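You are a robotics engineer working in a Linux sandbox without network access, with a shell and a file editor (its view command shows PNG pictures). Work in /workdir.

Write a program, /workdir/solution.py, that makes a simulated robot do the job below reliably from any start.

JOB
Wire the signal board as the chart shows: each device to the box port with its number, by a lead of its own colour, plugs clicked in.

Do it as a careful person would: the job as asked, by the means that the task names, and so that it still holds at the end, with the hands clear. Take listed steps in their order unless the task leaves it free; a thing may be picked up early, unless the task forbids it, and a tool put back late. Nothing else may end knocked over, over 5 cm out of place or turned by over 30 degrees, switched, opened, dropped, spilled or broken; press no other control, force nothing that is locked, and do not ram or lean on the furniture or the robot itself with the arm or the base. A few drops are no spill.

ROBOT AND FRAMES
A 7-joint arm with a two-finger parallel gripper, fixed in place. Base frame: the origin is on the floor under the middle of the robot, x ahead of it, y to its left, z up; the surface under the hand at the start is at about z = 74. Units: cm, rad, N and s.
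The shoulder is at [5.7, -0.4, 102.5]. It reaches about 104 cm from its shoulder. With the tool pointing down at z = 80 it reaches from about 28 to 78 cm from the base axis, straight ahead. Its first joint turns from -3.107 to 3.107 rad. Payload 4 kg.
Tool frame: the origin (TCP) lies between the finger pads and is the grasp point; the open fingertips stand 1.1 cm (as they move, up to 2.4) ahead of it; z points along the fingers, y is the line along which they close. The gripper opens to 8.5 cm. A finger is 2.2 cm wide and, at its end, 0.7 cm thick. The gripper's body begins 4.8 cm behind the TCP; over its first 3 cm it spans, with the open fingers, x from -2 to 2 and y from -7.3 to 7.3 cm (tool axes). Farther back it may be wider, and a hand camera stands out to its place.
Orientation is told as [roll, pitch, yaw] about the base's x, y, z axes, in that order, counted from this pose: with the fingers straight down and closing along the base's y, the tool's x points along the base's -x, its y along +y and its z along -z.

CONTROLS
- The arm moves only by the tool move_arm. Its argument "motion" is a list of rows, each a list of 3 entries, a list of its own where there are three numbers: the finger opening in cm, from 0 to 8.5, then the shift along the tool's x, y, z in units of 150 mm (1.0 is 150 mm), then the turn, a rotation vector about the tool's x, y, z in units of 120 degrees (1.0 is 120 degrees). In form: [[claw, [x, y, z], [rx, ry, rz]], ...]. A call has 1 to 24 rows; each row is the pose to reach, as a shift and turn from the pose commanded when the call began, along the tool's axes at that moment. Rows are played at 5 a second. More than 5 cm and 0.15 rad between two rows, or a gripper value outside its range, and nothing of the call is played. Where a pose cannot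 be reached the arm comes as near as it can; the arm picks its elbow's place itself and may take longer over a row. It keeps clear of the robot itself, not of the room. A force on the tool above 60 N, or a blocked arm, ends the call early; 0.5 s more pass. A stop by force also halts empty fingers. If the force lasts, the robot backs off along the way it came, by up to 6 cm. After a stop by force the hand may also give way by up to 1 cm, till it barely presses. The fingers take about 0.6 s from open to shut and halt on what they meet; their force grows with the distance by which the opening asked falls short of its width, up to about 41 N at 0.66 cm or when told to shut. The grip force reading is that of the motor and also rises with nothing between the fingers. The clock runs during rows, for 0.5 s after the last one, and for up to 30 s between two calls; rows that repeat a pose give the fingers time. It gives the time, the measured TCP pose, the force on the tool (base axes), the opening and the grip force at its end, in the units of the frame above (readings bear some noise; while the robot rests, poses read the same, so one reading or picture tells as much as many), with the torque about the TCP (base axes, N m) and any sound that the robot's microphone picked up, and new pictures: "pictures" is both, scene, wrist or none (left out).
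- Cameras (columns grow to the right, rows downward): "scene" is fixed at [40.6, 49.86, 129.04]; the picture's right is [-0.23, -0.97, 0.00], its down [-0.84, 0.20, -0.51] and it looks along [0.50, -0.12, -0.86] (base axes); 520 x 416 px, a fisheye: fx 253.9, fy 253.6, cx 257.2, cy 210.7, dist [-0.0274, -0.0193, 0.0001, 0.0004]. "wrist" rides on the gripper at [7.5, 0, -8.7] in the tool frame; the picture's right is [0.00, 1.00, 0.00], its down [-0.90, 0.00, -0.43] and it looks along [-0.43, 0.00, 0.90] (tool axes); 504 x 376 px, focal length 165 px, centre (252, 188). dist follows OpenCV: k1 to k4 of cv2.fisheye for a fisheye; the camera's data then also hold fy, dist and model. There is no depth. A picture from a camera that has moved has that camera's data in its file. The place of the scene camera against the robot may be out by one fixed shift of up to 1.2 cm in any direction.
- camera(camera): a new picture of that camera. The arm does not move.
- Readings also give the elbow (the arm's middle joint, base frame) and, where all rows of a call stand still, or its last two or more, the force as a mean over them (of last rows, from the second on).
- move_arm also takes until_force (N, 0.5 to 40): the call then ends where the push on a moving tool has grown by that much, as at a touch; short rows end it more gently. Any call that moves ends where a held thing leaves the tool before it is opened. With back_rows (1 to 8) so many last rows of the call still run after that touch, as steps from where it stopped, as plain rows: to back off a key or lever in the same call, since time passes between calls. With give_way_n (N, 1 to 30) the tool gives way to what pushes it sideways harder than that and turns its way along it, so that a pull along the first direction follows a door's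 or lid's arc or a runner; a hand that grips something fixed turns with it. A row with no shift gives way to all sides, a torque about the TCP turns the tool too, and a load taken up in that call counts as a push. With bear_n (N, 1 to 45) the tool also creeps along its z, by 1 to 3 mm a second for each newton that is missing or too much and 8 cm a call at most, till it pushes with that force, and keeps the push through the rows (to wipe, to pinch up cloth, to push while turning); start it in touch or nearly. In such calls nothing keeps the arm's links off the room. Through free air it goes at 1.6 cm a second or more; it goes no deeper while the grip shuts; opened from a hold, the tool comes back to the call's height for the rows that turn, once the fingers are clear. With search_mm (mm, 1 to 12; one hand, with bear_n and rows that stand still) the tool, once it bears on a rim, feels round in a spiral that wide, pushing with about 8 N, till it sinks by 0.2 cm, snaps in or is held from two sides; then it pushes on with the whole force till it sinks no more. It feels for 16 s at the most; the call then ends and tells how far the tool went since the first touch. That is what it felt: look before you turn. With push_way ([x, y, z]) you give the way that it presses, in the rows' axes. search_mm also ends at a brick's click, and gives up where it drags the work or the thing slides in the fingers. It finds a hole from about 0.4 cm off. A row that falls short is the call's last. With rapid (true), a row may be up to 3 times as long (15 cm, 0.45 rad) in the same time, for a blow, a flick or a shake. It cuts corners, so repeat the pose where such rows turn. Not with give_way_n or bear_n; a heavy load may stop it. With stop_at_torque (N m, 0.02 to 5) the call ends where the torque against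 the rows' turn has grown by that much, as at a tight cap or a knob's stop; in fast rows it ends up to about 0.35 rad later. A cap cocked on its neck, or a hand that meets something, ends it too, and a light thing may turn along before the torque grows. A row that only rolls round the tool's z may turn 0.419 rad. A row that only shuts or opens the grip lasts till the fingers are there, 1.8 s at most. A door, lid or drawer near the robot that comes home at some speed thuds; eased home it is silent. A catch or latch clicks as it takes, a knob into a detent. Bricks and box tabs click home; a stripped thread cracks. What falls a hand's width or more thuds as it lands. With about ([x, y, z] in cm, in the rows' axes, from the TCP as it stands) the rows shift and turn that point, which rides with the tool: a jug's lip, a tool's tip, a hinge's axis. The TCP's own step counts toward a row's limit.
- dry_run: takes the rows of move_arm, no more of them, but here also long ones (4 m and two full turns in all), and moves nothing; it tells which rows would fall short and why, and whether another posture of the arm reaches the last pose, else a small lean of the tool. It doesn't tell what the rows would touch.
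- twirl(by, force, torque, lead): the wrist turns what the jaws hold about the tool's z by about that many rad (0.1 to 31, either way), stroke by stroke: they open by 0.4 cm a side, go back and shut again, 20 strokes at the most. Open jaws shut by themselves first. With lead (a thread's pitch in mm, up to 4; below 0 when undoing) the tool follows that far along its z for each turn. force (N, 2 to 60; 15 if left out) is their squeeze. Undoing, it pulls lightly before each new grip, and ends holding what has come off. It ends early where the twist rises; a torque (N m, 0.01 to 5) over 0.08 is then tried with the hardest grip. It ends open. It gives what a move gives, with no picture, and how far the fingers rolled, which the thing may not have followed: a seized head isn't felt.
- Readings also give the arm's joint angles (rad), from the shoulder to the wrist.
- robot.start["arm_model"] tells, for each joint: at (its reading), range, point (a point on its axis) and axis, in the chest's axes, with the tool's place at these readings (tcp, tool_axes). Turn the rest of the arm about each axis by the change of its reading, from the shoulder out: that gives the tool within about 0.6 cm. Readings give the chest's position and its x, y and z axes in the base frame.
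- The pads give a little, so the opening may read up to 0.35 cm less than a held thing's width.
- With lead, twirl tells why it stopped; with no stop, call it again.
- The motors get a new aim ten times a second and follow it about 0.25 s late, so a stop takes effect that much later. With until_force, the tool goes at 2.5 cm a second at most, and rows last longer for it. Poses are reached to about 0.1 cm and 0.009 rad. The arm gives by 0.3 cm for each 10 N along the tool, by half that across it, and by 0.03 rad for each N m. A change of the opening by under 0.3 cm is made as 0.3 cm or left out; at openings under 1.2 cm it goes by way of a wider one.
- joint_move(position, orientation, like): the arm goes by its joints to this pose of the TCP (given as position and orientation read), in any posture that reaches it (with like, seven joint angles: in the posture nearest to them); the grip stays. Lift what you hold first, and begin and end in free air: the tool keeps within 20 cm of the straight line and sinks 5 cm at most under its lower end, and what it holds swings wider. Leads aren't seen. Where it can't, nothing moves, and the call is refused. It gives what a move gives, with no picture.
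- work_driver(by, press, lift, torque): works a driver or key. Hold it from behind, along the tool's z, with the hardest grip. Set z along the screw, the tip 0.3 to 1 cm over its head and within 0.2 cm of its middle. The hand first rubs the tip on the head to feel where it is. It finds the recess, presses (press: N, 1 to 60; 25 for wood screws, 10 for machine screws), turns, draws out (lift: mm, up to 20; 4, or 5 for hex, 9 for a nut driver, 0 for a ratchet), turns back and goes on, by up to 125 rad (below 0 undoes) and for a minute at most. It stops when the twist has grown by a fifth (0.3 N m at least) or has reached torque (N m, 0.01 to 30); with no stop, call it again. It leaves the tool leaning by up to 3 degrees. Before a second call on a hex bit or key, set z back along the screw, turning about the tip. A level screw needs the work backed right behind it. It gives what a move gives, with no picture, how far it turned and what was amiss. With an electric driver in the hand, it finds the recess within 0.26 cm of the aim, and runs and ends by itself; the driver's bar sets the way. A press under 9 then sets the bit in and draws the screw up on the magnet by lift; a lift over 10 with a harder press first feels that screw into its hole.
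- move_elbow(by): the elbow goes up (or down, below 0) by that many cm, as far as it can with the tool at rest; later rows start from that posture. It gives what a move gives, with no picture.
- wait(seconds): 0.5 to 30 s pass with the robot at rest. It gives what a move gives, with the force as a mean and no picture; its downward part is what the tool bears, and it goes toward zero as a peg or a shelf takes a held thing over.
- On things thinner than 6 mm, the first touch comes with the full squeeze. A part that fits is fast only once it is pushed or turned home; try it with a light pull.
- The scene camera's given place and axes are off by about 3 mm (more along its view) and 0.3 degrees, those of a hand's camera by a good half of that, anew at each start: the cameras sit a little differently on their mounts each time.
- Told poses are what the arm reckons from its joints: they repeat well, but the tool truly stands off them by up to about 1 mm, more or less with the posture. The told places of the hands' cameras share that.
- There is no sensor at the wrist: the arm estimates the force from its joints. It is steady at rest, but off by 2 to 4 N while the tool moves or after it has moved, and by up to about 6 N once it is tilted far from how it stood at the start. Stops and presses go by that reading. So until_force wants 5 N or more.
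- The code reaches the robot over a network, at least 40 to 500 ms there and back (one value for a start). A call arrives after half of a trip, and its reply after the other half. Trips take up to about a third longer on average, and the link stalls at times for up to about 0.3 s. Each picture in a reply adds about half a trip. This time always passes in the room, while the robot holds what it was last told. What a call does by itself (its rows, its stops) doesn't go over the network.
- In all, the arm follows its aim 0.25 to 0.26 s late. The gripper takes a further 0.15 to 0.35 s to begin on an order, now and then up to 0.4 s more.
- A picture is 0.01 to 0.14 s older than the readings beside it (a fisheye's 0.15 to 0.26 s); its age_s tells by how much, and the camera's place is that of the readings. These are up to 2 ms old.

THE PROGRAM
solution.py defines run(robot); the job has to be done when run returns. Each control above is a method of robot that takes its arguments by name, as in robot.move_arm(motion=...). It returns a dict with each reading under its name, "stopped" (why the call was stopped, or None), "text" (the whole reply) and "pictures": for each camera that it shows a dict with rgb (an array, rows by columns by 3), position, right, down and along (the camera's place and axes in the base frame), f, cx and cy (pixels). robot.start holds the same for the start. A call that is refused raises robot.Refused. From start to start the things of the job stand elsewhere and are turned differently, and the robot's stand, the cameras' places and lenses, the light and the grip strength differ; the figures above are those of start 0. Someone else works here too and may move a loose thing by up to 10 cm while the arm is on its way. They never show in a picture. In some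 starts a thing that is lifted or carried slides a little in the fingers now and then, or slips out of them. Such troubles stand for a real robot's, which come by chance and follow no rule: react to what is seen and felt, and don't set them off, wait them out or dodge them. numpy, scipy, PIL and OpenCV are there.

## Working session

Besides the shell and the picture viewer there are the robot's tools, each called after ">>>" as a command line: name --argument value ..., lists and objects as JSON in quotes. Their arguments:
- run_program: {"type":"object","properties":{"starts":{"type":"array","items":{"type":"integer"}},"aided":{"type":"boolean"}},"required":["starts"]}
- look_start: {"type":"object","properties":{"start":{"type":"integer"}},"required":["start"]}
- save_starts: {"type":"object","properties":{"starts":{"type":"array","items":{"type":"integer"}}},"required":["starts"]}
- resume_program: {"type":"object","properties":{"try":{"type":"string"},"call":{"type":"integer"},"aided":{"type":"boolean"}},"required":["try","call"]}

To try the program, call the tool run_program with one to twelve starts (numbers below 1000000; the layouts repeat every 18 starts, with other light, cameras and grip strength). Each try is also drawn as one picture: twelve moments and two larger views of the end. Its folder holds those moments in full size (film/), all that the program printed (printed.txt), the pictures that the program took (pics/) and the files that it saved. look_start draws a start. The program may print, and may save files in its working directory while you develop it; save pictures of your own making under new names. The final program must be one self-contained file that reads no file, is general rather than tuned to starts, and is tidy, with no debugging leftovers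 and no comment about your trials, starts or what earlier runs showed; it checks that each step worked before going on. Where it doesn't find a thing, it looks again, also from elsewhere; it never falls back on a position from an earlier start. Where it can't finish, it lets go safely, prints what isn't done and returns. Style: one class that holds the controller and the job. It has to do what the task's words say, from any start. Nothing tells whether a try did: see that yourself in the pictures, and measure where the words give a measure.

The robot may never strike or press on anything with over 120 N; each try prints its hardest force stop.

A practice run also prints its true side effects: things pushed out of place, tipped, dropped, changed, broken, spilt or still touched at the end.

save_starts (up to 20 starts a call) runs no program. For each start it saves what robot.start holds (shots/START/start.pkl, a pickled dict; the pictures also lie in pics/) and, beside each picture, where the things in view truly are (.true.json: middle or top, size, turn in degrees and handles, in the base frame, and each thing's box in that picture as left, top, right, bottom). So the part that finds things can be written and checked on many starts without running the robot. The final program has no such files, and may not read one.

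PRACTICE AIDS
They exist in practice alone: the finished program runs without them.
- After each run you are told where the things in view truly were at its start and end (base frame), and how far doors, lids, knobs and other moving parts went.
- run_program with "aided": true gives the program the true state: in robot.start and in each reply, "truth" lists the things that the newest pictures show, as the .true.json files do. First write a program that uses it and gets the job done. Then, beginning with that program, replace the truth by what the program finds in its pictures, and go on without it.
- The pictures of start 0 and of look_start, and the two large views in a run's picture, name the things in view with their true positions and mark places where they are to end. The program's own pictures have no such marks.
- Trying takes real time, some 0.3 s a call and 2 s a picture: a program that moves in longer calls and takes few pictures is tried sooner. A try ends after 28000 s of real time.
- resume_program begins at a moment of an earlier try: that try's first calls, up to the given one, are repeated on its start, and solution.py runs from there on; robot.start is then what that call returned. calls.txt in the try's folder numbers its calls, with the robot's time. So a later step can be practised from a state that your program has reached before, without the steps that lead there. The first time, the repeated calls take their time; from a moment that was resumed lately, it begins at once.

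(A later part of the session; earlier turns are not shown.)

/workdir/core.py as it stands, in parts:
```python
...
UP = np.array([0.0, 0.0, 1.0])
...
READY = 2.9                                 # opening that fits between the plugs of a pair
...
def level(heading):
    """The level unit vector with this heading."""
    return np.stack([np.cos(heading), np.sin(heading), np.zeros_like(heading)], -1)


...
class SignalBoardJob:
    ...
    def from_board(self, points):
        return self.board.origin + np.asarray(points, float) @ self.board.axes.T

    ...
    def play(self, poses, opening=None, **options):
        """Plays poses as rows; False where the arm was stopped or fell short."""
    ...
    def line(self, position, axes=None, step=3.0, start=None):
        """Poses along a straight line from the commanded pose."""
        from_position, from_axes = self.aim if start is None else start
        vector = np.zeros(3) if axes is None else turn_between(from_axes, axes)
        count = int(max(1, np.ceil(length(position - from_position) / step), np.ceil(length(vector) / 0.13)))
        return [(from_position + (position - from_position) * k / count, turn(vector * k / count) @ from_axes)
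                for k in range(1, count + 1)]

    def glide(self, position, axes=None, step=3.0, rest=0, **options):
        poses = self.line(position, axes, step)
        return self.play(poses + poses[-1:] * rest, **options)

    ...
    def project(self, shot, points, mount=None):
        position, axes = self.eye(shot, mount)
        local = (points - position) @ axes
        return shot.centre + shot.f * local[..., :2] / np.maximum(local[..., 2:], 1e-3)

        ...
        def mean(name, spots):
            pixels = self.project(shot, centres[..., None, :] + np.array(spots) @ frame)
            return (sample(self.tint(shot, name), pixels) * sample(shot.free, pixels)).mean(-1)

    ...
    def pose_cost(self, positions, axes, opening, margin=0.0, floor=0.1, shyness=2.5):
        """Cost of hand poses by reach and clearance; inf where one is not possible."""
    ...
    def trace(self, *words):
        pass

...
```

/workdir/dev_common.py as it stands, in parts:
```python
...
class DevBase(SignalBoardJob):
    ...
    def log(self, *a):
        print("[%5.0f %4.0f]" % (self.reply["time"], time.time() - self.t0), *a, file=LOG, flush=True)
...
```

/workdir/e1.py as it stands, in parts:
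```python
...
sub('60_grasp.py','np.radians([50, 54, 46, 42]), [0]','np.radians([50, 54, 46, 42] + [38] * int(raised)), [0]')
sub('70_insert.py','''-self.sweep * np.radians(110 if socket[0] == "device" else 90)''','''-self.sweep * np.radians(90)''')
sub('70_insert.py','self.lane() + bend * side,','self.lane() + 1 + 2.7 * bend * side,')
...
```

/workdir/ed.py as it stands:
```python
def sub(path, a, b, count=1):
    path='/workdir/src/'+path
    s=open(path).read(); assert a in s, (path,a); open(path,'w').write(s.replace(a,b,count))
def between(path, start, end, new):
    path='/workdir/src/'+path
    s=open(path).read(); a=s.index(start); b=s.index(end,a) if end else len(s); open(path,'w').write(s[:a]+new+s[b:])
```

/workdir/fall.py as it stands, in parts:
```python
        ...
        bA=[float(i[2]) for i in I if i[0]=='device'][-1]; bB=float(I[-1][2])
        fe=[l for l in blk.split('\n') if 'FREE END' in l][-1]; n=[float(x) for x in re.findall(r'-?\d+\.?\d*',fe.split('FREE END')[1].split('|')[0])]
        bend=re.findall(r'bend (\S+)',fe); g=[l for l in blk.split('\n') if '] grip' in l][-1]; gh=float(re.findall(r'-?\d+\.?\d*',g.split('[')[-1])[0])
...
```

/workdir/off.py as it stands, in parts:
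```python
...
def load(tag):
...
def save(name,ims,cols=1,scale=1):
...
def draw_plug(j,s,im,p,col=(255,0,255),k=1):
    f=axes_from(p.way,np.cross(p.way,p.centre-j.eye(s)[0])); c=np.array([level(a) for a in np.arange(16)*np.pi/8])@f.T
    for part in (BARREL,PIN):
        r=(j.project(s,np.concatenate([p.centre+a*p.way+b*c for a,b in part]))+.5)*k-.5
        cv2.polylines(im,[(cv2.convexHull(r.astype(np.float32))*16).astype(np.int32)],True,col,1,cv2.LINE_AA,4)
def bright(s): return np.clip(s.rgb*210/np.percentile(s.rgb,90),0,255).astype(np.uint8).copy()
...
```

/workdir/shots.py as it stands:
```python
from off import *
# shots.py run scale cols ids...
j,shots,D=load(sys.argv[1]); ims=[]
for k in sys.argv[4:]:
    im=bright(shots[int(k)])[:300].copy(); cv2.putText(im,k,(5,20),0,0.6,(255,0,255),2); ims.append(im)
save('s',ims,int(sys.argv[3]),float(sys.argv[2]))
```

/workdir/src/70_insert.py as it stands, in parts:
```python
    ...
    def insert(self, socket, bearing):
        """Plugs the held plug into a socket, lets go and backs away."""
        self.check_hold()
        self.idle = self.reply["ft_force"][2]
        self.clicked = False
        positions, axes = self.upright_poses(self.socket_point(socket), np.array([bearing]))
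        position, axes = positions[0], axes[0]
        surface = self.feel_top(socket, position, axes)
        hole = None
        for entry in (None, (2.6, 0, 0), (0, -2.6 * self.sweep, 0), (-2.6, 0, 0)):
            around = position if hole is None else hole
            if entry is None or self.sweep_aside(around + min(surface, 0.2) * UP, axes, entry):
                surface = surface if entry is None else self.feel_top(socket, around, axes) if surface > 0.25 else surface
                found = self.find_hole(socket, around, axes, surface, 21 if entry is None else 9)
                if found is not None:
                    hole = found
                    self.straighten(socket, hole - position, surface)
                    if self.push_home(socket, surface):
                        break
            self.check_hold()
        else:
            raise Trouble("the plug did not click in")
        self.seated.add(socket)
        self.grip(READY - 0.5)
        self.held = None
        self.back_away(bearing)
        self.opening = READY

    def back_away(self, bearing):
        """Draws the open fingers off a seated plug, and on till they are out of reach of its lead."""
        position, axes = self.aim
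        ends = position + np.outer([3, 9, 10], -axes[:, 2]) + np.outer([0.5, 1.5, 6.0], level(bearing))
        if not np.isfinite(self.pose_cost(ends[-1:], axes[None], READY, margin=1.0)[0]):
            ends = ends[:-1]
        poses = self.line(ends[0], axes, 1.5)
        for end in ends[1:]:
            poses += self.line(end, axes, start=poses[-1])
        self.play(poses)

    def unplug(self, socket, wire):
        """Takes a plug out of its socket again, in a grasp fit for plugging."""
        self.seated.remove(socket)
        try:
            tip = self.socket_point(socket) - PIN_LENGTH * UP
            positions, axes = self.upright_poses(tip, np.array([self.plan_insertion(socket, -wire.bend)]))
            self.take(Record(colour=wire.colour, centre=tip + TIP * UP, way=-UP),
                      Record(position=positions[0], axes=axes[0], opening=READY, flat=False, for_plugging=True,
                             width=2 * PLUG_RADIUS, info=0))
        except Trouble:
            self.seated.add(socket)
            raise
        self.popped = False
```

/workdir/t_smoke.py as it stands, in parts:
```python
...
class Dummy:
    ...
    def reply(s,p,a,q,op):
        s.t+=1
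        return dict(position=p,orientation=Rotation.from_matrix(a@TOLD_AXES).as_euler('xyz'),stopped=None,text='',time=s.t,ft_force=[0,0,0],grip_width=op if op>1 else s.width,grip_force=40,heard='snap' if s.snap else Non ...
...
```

View /workdir/runs/041_start10/sheet.png

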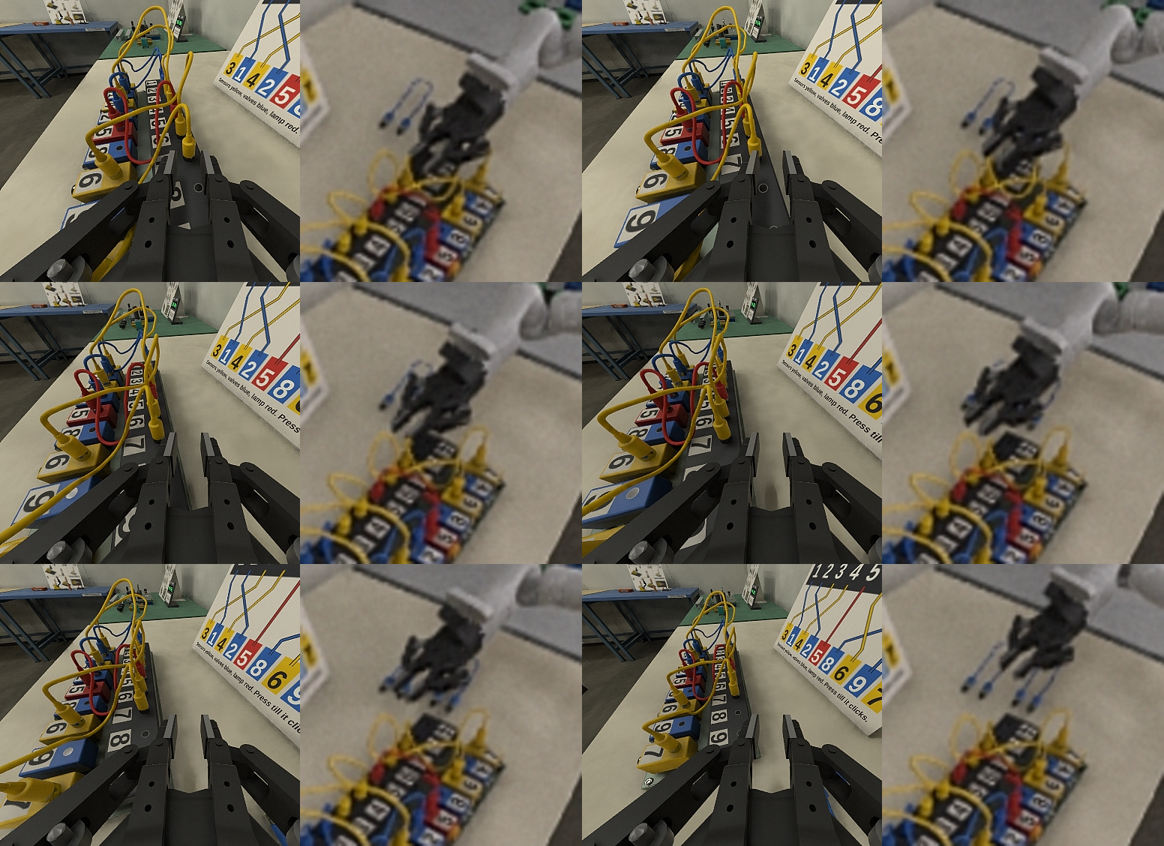

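```bash
cd /workdir; python3 - <<'E'
from ed import *
between('70_insert.py','    def back_away(','    def unplug(','''    def back_away(self, socket, bearing):
        """Draws the open fingers off a seated plug and out of reach of the leads.

        A lead may have looped round a knuckle.  It slides off when the hand steps
        aside, away from the other row of sockets, so the hand does that at a port
        and wherever it feels a pull.
        """
        position, axes = self.aim
        back, out = -axes[:, 2], level(bearing)
        at_port = socket[0] == "port"
        side = axes[:, 1] * np.sign(axes[:, 1] @ self.board.axes[:, 0]) * (1 if at_port else -1)
        clear = position + 3.5 * back + 0.4 * out
        legs = np.array([7 * back + 3 * out + 3 * UP, 8 * back + 2 * UP, 3 * back + 7 * UP, 5 * back])
        for aside in (6.5, 11.0, -5.0) if at_port else (0.0, 6.5, -5.0):
            start = clear + aside * side
            possible = np.isfinite(self.pose_cost(start + np.vstack([np.zeros(3), legs]), np.array([axes] * 5), READY, margin=0.3))
            if possible[0] and possible[1:].any():
                self.play(self.line(clear, axes, 1.5) + self.line(start, axes, 1.5, (clear, axes)))
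                if self.glide(start + legs[np.argmax(possible[1:])], step=0.5, until_force=7.5) or not self.reply["stopped"]:
                    return
                self.trace("SNAG", aside, np.array(self.reply["ft_force"]))
                self.glide(start, step=1.5)
        self.glide(clear + 4 * back, step=1.0)

''')
sub('70_insert.py',"self.back_away(bearing)","self.back_away(socket, bearing)")
E
awk '/CHECKPOINT w8/{f=1} f' runs/038_start8/log.txt | cut -c1-150 | head -30; python3 shots.py 038_start8 1.0 3 84 85 90 91 96 113
```

```text
[ 1230  993] CHECKPOINT w8 call 625
[ 1230  993] insertion ('device', 7) 175.0 5.39 #80
[ 1239 1002] chosen blue [ 10.7  -25.69  -3.2 ] 100.0 False 0 #83
[ 1248 1012] chosen blue [ 10.76 -25.73  -3.2 ] 100.0 False -1.0 #86
[ 1257 1020] chosen blue [  9.14 -25.91  -3.2 ] 90.0 False 0 #89
[ 1262 1024] measured [ 10.65 -25.58   0.8 ] [98.77  0.  ] 0.75 #91
[ 1270 1029] TROUBLE the fingers met something beside the plug #91
[ 1273 1031] insertion ('device', 7) 175.0 5.39 #91
[ 1284 1043] measured [  9.43 -25.83   1.02] [ 96.8  -13.55] 0.73 #95
[ 1293 1049] TROUBLE the fingers met something beside the plug #95
[ 1296 1051] insertion ('device', 7) 175.0 5.39 #95
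[ 1302 1056] measured [ 10.76 -25.62   0.79] [97.28 -5.97] 0.73 #97
[ 1308 1062] TROUBLE the fingers met something beside the plug #97
[ 1311 1064] insertion ('device', 7) 175.0 5.39 #97
[ 1321 1072] measured [  9.48 -25.88   0.89] [ 95.77 -12.41] 0.71 #101
[ 1329 1076] TROUBLE the fingers met something beside the plug #101
[ 1332 1078] insertion ('device', 7) 175.0 5.39 #101
[ 1337 1084] measured [  9.15 -25.87   0.8 ] [90.96 -0.  ] 0.74 #103
[ 1347 1090] TROUBLE the fingers met something beside the plug #103
[ 1350 1093] insertion ('device', 7) 175.0 5.39 #103
[ 1362 1104] measured [ 10.57 -25.61   0.8 ] [120.26  -0.  ] 0.72 #107
[ 1370 1108] TROUBLE the fingers met something beside the plug #107
[ 1374 1110] insertion ('device', 7) 175.0 5.39 #107
[ 1380 1116] measured [  9.22 -25.93   0.8 ] [91.18 -0.  ] 0.78 #109
[ 1380 1116] measured [ 10.91 -25.62   0.77] [97.7  -7.15] 0.74 #109
[ 1387 1120] TROUBLE the fingers met something beside the plug #109
[ 1390 1123] insertion ('device', 7) 175.0 5.39 #109
[ 1395 1128] measured [  9.32 -25.93   0.72] [91.25 -6.21] 0.77 #111
[ 1403 1133] TROUBLE the fingers met something beside the plug #111
[ 1406 1137] insertion ('device', 7) 175.0 5.39 #111
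```

View /workdir/v/s.png

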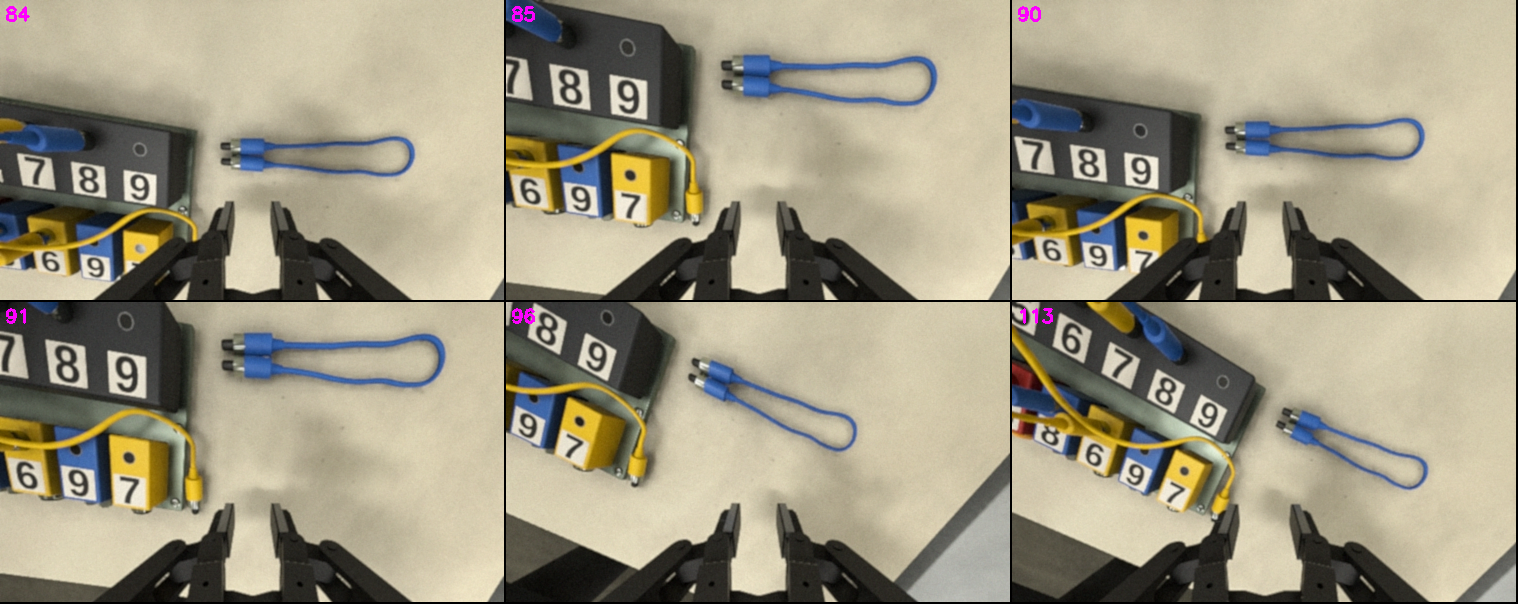

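```bash
cd /workdir; grep -h " grip " runs/038_start*/log.txt | awk '{print $0}' | sed 's/^\[[^]]*\] //' | awk '$2<1.35 || $2>1.75' | cut -c1-130; echo; cat > fails.py <<'E'
from off import *
# crops of the last shot before each failed grasp
import re
ims=[]
for st in sys.argv[2:]:
    j,shots,D=load('%s_start%s'%(sys.argv[1],st)); last=[]
    for l in open(glob.glob('runs/%s_start%s/log.txt'%(sys.argv[1],st))[0]):
        if ' measured ' in l:
            k=int(l.split('#')[1]); n=[float(x) for x in re.findall(r'-?\d+\.?\d*',l.split('measured')[1].split('#')[0])]
            if last and last[0][0]!=k: last=[]
            last.append((k,n))
        if 'TROUBLE the fingers' in l and last:
            k=last[0][0]; s=shots[k]; im=bright(s); K=4; big=cv2.resize(im,None,fx=K,fy=K,interpolation=cv2.INTER_CUBIC); cs=[]
            for _,n in last:
                p=Record(centre=j.from_board([n[0],n[1],n[2]-4]),way=np.cos(np.radians(n[4]))*level(np.radians(n[3]))+np.sin(np.radians(n[4]))*UP); draw_plug(j,s,big,p,k=K); cs.append(p.centre)
            px=j.project(s,np.mean(cs,0))*K; 
            c=cv2.getRectSubPix(big,(520,520),tuple(map(float,px))); c=cv2.resize(c,(260,260),interpolation=cv2.INTER_AREA)
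            cv2.putText(c,'%s#%d %s'%(st,k,'met' if 'met' in l else 'close'),(3,15),0,0.5,(255,0,255),2); ims.append(c)
save('s',ims[:24],6)
E
python3 fails.py 038 3 5 6 7 9 10 12 14
```

```text
grip 0.76 22.9 [-3.31  0.02  1.76] [ 1. -0. -0.] [0.   0.   0.   0.62 3.35 1.3  6.4 ] [16.88 -0.06  0.17] #49
grip 0.81 31.7 [3.48 0.07 1.99] [-1. -0. -0.] [0.   0.   0.   0.62 3.35 1.3  9.82] [-107.29    0.11   -0.11] #72
grip 0.81 31.5 [-3.3  -0.03  1.78] [1. 0. 0.] [0.   0.   0.   0.62 3.35 1.3  3.  ] [67.81  0.06 -0.11] #116
grip 0.75 25.1 [3.29 0.03 1.73] [-1. -0.  0.] [0.   0.   0.   0.62 3.35 1.3  3.14] [108.61  -0.     0.11] #51
grip 0.81 25.1 [ 3.44 -0.06  0.7 ] [-0.91  0.    0.42] [-25.     0.     0.     0.62   3.35   1.3    4.7 ] [-144.3   -24.98   -0.29
grip 0.81 37.9 [3.38 0.06 0.63] [-0.91 -0.    0.42] [-25.     0.     0.     0.62   3.35   1.3    3.22] [125.4  -20.23  -0.17] #36
grip 0.0 17.4 [-0.74  0.28  2.31] [0.75 0.15 0.65] [46.   10.   30.    0.62 -0.1   2.3   6.72] [-92.51  34.26  37.47] #38
grip 0.0 17.0 [-0.95 -0.19  2.4 ] [0.65 0.   0.76] [ 50.     0.   -15.     0.62  -0.1    2.9   15.42] [ 79.27  40.68 -20.28] #42
grip 0.8 26.9 [ 2.1  -0.2   2.59] [-0.79  0.56  0.26] [-25.   -34.     9.     0.35   1.3    2.9   12.38] [-124.48  -24.52   10.71]
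grip 0.8 26.7 [ 3.33 -0.01  1.93] [-1.  0. -0.] [0.   0.   0.   0.62 3.35 1.3  5.23] [-87.52   0.17   0.  ] #129
grip 0.0 18.9 [-2.4  -0.71  1.83] [0.52 0.55 0.65] [45.   34.   -9.    0.35  1.3   2.9   5.4 ] [-35.9   44.92 -12.32] #200
grip 0.8 28.7 [3.43 0.01 0.68] [-0.91 -0.    0.42] [-25.     0.     0.     0.62   3.35   1.3   11.69] [113.02 -24.92  -0.06] #202
grip 0.8 28.6 [-3.38  0.07  1.86] [ 1. -0.  0.] [0.   0.   0.   0.62 3.35 1.3  3.  ] [-67.87   0.11  -0.11] #204
grip 2.48 24.6 [1.54 0.29 1.63] [-0.89 -0.21  0.41] [-25.    12.     0.     0.62   1.3    2.9    2.85] [138.12 -24.87   0.  ] #26
grip 2.32 25.1 [-1.72 -0.24  1.24] [0.69 0.21 0.69] [45.   12.    0.    0.62  1.3   2.9   2.23] [-38.08  44.92   0.4 ] #28
grip 0.81 24.9 [3.35 0.03 0.67] [-0.91  0.    0.42] [-25.     0.     0.     0.62   3.35   1.3    3.22] [133.3  -24.92   0.11] #30
Traceback (most recent call last):
  File "/workdir/fails.py", line 9, in <module>
    k=int(l.split('#')[1]); n=[float(x) for x in re.findall(r'-?\d+\.?\d*',l.split('measured')[1].split('#')[0])]
          ~~~~~~~~~~~~^^^
IndexError: list index out of range
```

View /workdir/v/s.png

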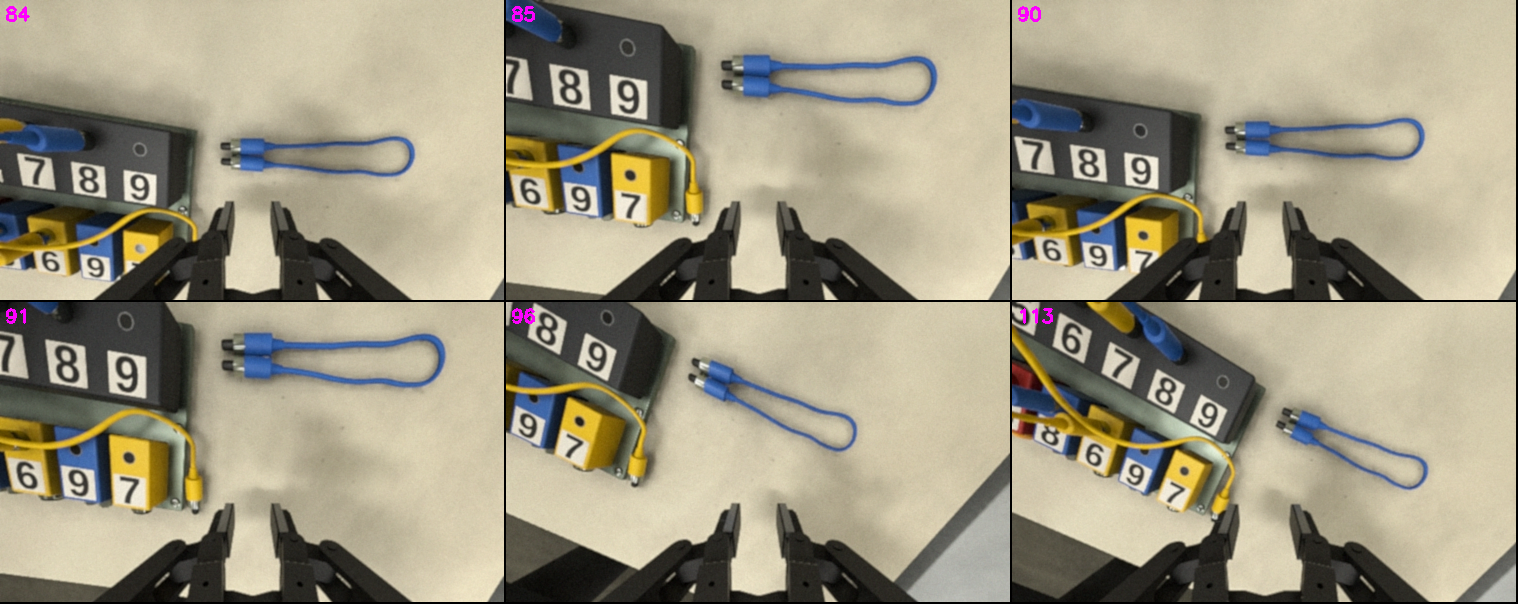

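```bash
cd /workdir; sed -i "s/if ' measured ' in l:/if '] measured ' in l:/" fails.py; python3 fails.py 038 3 5 6 7 9 10 12 14
```

```text
(no output)
```

View /workdir/v/s.png

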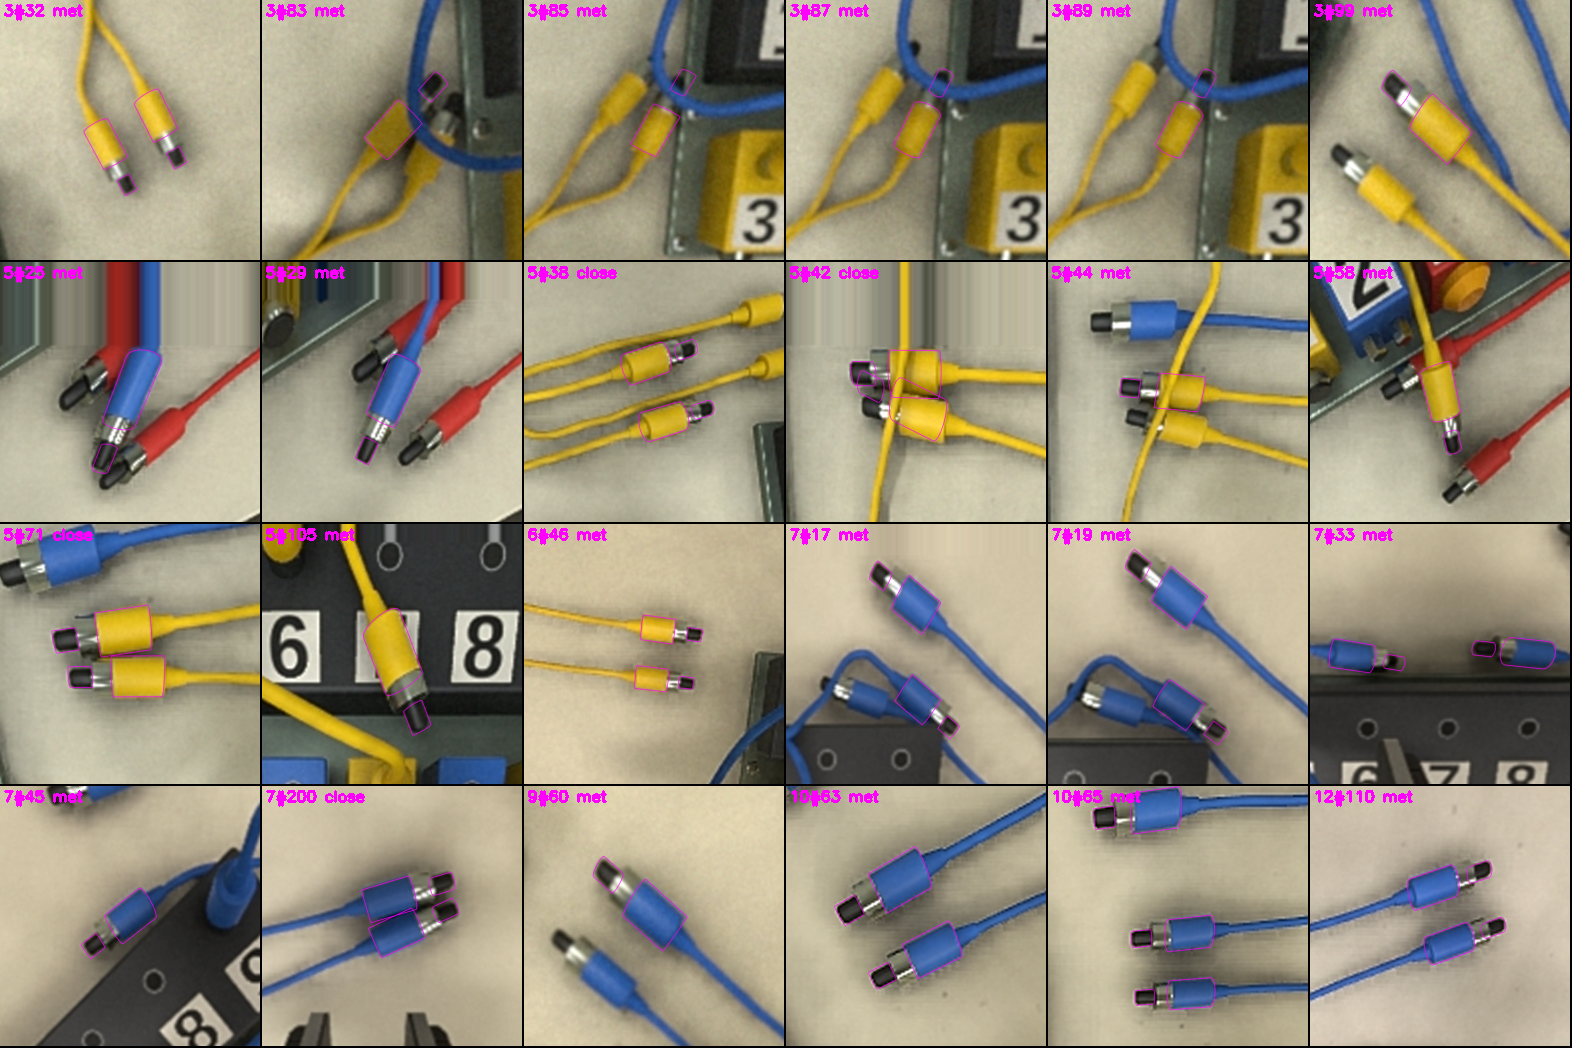

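```bash
cd /workdir; awk '/CHECKPOINT w7/{f=1} /CHECKPOINT w8/{f=0} f' runs/038_start10/log.txt | grep -v "closing\|hanging\|insertion" | cut -c1-175 | head -34; echo; awk '/CHECKPOINT w1/{f=1} /CHECKPOINT w2/{f=0} f' runs/038_start15/log.txt | grep -v "closing\|hanging\|insertion" | cut -c1-175 | head -60
```

```text
[  932  761] CHECKPOINT w7 call 479
[  936  766] chosen blue [ 12.36 -28.41  -3.2 ] 100.0 False -1.0 #61
[  942  771] measured [  9.29 -28.69   0.8 ] [93.85 -0.  ] 0.97 #63
[  942  771] measured [ 12.43 -28.4    0.8 ] [95.68 -0.  ] 0.91 #63
[  950  775] TROUBLE the fingers met something beside the plug #63
[  958  783] measured [  9.25 -28.71   0.8 ] [94.1 -0. ] 0.93 #65
[  958  783] measured [ 12.42 -28.41   0.8 ] [95.49 -0.  ] 0.9 #65
[  958  783] measured [ 18.16 -26.33   0.8 ] [96.6 -0. ] 0.9 #65
[  969  791] TROUBLE the fingers met something beside the plug #65
[  977  801] measured [  9.19 -28.76   0.8 ] [93.91 -0.  ] 0.95 #67
[  977  801] measured [ 12.42 -28.42   0.8 ] [95.43 -0.  ] 0.92 #67
[  977  801] measured [ 18.16 -26.35   0.8 ] [96.72 -0.  ] 0.9 #67
[  989  810] grip 1.55 35.1 [0.05 0.07 1.81] [-1. -0.  0.] [0.   0.   0.   0.62 0.   2.9  0.  ] [-86.03  -0.11  -0.4 ] #67
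[ 1000  822] set down [ -2.9 -30.   -3.2] 60.0 0.0 1.67 #67
[ 1006  827] measured [ -2.75 -29.89   0.8 ] [68.69 -0.  ] 0.94 #69
[ 1018  833] grip 1.55 34.5 [-0.64  0.02  1.84] [ 0.47 -0.14  0.87] [62.   -8.    0.    0.62 -0.1   2.9   1.72] [60.71 61.99 -0.4 ] #69
[ 1104  980] pecks 0.12 [-0.15, -0.0, 0.01, -0.0, -0.01, -0.03, -0.02, 0.02, 0.02, -0.01, 0.01, 0.03, -0.01, 0.02, 0.01, -0.0, 0.0, 0.05, 0.02, -0.01, 0.0] #69
[ 1137 1049] pecks 0.12 [0.06, 0.13, 0.06, 0.08, 0.06, 0.07, 0.1, 0.03, 0.11] #69
[ 1170 1108] pecks 0.12 [0.01, 0.0, 0.04, 0.07, -0.03, 0.11, 0.04, 0.0, 0.07] #69
[ 1170 1108] TROUBLE the plug did not click in #69
[ 1192 1132] set down [  0.1 -27.   -3.2] 40.0 0.0 4.82 #69
[ 1197 1139] measured [ -0.89 -26.76   0.86] [30.45 -6.71] 0.97 #71
[ 1197 1139] measured [ -3.87 -25.52   0.8 ] [98.85 -0.  ] 0.87 #71
[ 1209 1144] grip 1.55 34.7 [-0.64 -0.03  1.73] [ 0.47 -0.    0.88] [62.    0.    0.    0.62 -0.1   2.3   1.36] [30.17 55.    0.11] #71
[ 1293 1269] pecks 0.11 [0.01, 0.02, 0.0, 0.01, -0.01, 0.09, -0.01, 0.01, 0.02, -0.0, -0.01, 0.1, -0.01, 0.04, 0.01, -0.02, 0.0, 0.07, 0.06, -0.01, 0.09] #71
[ 1326 1326] pecks 0.11 [0.0, -0.04, -0.03, 0.04, -0.03, 0.07, -0.01, -0.03, 0.06] #71
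[ 1360 1381] pecks 0.11 [-0.01, -0.03, -0.09, -0.02, -0.02, 0.02, -0.04, 0.0, -0.02] #71
[ 1360 1381] TROUBLE the plug did not click in #71
[ 1380 1403] set down [  0.1 -27.   -3.2] 40.0 0.0 4.75 #71
[ 1386 1408] measured [  5.08 -28.47   0.8 ] [106.94   0.  ] 0.91 #73
[ 1395 1413] grip 1.52 34.8 [0.01 0.07 1.83] [-1. -0. -0.] [0.   0.   0.   0.62 0.   2.9  0.  ] [-72.91   0.23  -0.11] #73
[ 1405 1425] set down [ -2.9 -30.   -3.2] 60.0 0.0 2.5 #73
[ 1412 1429] measured [ -2.77 -30.1    0.86] [68.62 -8.67] 0.98 #75
[ 1424 1433] grip 1.55 35.3 [-0.55  0.01  1.79] [0.47 0.01 0.88] [62.    0.    0.    0.62 -0.1   2.9   0.6 ] [68.62 53.17  0.34] #75

[  246  197] CHECKPOINT w1 call 127
[  259  206] chosen blue [-6.44 19.14 -3.2 ] 180.0 False -1.0 #27
[  263  209] measured [-6.59 19.36  1.26] [-167.86  -16.29] 0.88 #29
[  274  214] grip 1.51 31.7 [0.55 0.04 2.74] [-0.91 -0.   -0.42] [25.    0.    0.    0.4   1.3   2.9   3.37] [12.41 41.2  -0.29] #29
[  286  228] set down [-8.9 30.  -3.2] 100.0 0.0 6.69 #29
[  292  233] measured [-8.15 29.78  0.8 ] [137.5   0. ] 0.91 #31
[  294  234] elbow [ 0.43  0.8  -0.65  1.53  0.78  0.94 -1.36] -> [ 0.67  0.71 -0.22  1.54  0.41  0.81 -1.1 ] [-0.01  0.    0.04] 2.8s
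[  303  237] grip 1.57 32.2 [ 0.04 -0.02  1.82] [1. 0. 0.] [0.   0.   0.   0.62 0.   2.9  0.  ] [137.66   0.11   0.29] #31
[  314  249] set down [-2.9 39.  -3.2] 80.0 0.0 6.08 #31
[  320  253] measured [-3.22 35.58  0.8 ] [108.21  -0.  ] 0.87 #33
[  329  258] grip 1.51 31.6 [0.   0.   1.84] [ 1.   -0.01  0.  ] [0.   0.   0.   0.62 0.   2.9  0.  ] [107.81   0.17  -0.11] #33
[  338  267] set down [-8.9 33.  -3.2] 100.0 0.0 2.48 #33
[  344  270] measured [-8.27 32.2   0.8 ] [127.66   0.  ] 0.92 #35
[  354  274] grip 1.57 31.8 [ 0.02 -0.04  1.84] [1. 0. 0.] [0.   0.   0.   0.62 0.   2.9  0.  ] [127.92   0.23   0.17] #35
[  363  282] set down [-8.9 42.  -3.2] 100.0 0.0 4.25 #35
[  369  288] measured [-6.65 33.01  0.8 ] [130.25   0.  ] 0.88 #37
[  379  293] grip 1.57 32.1 [ 0.08 -0.04  1.84] [ 1. -0. -0.] [0.   0.   0.   0.62 0.   2.9  0.  ] [129.98  -0.11   0.  ] #37
[  389  302] set down [-8.9 45.  -3.2] 100.0 0.0 4.8 #37
[  395  307] measured [-7.19 37.33  0.8 ] [121.18   0.  ] 0.9 #39
[  407  311] grip 1.57 31.4 [-0.43  0.02  1.97] [ 0.74 -0.14  0.66] [42.   -8.    0.    0.62 -0.1   2.9   4.13] [113.37  42.    -0.29] #39
[  492  400] pecks -0.28 [-0.03, 0.0, -0.01, -0.01, -0.01, -0.01, -0.01, 0.0, 0.0, -0.01, 0.0, -0.01, -0.0, -0.03, 0.01, -0.02, -0.02, 0.0, -0.01, -0.01, -0.07] #39
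[  525  437] pecks -0.28 [-0.0, -0.01, -0.0, -0.0, -0.01, -0.0, -0.0, -0.02, -0.01] #39
[  559  480] pecks -0.28 [0.01, 0.0, -0.02, -0.03, -0.01, 0.0, -0.03, 0.0, -0.01] #39
[  592  515] pecks -0.28 [0.0, -0.03, -0.01, -0.01, -0.01, 0.01, 0.01, -0.0, 0.01] #39
[  592  515] TROUBLE the plug did not click in #39
[  604  531] set down [-8.9 30.  -3.2] 100.0 0.0 5.05 #39
[  611  536] measured [-7.84 20.88  1.35] [128.81 -15.09] 0.93 #41
[  621  544] grip 1.57 31.3 [-0.63  0.04  2.05] [ 0.74 -0.01  0.67] [ 42.     0.   -15.     0.62  -0.1    2.9    2.47] [139.66  25.67 -16.21] #41
[  645  583] PECKS ('device', 3) -0.7 [-0.26] [0. 0.] #41
[  664  617] PUSH False -0.26/9 -0.26/18 -0.26/18 -0.32/19 -0.31/18 -0.36/19 -0.36/19 -0.40/23 -0.39/24 -0.50/24 [-0.   -0.06] [-0.08 -0.06] #41
[  676  654] PECKS ('device', 3) -0.7 [-0.46] [0. 0.] #41
[  694  687] PUSH False -0.50/9 -0.49/19 -0.49/19 -0.50/21 -0.50/21 -0.50/23 -0.50/23 -0.50/22 -0.51/25 -0.52/24 [ 0.11 -0.1 ] [ 0.04 -0.12] #41
[  706  707] PECKS ('device', 3) -0.7 [-0.46] [0. 0.] #41
[  725  742] PUSH False -0.51/9 -0.52/18 -0.51/20 -0.51/20 -0.52/21 -0.52/21 -0.52/23 -0.52/22 -0.52/24 -0.51/27 [0.05 0.03] [0.01 0.01] #41
[  737  759] PECKS ('device', 3) -0.7 [-0.21] [0. 0.] #41
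[  755  799] PUSH False -0.31/9 -0.37/17 -0.38/19 -0.42/18 -0.44/18 -0.43/18 -0.44/20 -0.47/22 -0.48/23 -0.49/27 [0.18 0.08] [0.02 0.02] #41
[  756  802] TROUBLE the plug did not click in #41
[  770  824] set down [-8.9 30.  -3.2] 100.0 0.0 4.97 #41
[  776  830] measured [-8.57 25.57  0.8 ] [60.51 -0.  ] 0.95 #43
[  790  843] grip 1.51 31.7 [-0.55  0.07  1.75] [0.47 0.   0.88] [62.    0.    0.    0.62 -0.1   2.9   1.3 ] [60.14 61.88  0.69] #43
[  796  855] HEARD thud call 431
[  796  855] play failed: [ 57.41   4.95 107.31] [ 0.29  0.52  0.62  1.18 -0.53  1.58  1.78] ['stopped in row 19: the held thing left the tool; the commanded pose is now the m
[  796  855] TROUBLE the hand was stopped on its way: stopped in row 19: the held thing left the tool; the commanded pose is now the measured one #43
```

```bash
cd /workdir; python3 shots.py 038_start15 0.8 4 7 26 27 29 31 33 37 39 41 43 45 47; awk '/CHECKPOINT w7/{f=1} f' runs/038_start15/log.txt | grep -v "closing\|hanging\|insertion" | cut -c1-140 | head -28
```

```text
[ 1766 1703] CHECKPOINT w7 call 944
[ 1773 1709] chosen blue [-8.01 27.18 -3.2 ] 170.0 False 0 #130
[ 1780 1713] measured [-8.32 27.52  0.8 ] [167.95  -0.  ] 0.91 #132
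[ 1792 1718] grip 1.57 32.1 [-0.03 -0.07  1.82] [ 1.  0. -0.] [0.   0.   0.   0.62 0.   2.9  0.  ] [167.97  -0.11  -0.11] #132
[ 1803 1731] set down [-5.9 36.  -3.2] 80.0 0.0 5.15 #132
[ 1808 1737] measured [-3.14 33.84  0.8 ] [130.69   0.  ] 0.87 #134
[ 1820 1742] grip 1.51 32.2 [-0.    0.05  1.91] [1. 0. 0.] [0.   0.   0.   0.62 0.   2.9  0.  ] [130.9    0.11   0.11] #134
[ 1830 1751] set down [-8.9 36.  -3.2] 100.0 0.0 4.41 #134
[ 1836 1758] measured [-3.56 32.48  0.8 ] [138.03  -0.  ] 0.87 #136
[ 1847 1762] grip 1.51 32.0 [0.03 0.02 1.76] [ 1. -0.  0.] [0.   0.   0.   0.62 0.   2.9  0.  ] [138.     0.23  -0.  ] #136
[ 1857 1773] set down [-11.9  27.   -3.2] 100.0 0.0 5.19 #136
[ 1879 1798] measured [-3.71 30.46  0.8 ] [138.39  -0.  ] 0.91 #146
[ 1879 1798] measured [ 1.41 28.6   1.52] [-78.39 -26.42] 0.74 #146
[ 1892 1804] grip 1.51 32.2 [-0.07  0.06  1.76] [ 1.    0.01 -0.  ] [0.   0.   0.   0.62 0.   2.9  0.  ] [138.69  -0.     0.29] #146
[ 1902 1813] set down [-11.9  27.   -3.2] 100.0 0.0 5.1 #146
[ 1908 1821] measured [-4.44 30.46  0.14] [145.32  10.03] 0.86 #148
[ 1915 1824] grip 1.57 31.3 [ 0.47 -0.04  2.8 ] [-0.91 -0.   -0.42] [25.    0.    0.    0.35  1.3   2.9   1.76] [-34.47  14.78  -0.11] #148
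[ 1925 1834] set down [-11.9  27.   -3.2] 100.0 0.0 5.09 #148
[ 1946 1852] measured [-2.05 30.43  0.8 ] [133.  -0.] 0.92 #158
[ 1958 1856] grip 1.51 32.1 [-0.05 -0.02  1.73] [ 1.   -0.01  0.  ] [0.   0.   0.   0.62 0.   2.9  0.  ] [132.67   0.23   0.17] #158
[ 1968 1867] set down [-8.9 30.  -3.2] 80.0 0.0 4.5 #158
[ 1974 1874] measured [-7.6  30.64  0.8 ] [143.67   0.  ] 0.88 #160
[ 1985 1879] grip 1.57 31.5 [ 0.03 -0.05  1.82] [1. 0. 0.] [0.   0.   0.   0.62 0.   2.9  0.  ] [143.73   0.11   0.  ] #160
[ 1996 1891] set down [-2.9 39.  -3.2] 80.0 0.0 6.23 #160
[ 2002 1896] measured [-0.86 35.21  0.8 ] [107.63   0.  ] 0.85 #162
[ 2012 1901] grip 1.51 31.8 [-0.07  0.02  1.75] [ 1. -0.  0.] [0.   0.   0.   0.62 0.   2.3  0.6 ] [107.52   0.17   0.29] #162
[ 2021 1910] set down [-5.9 36.  -3.2] 80.0 0.0 3.95 #162
[ 2021 1910] CHECKPOINT w8 call 1092
```

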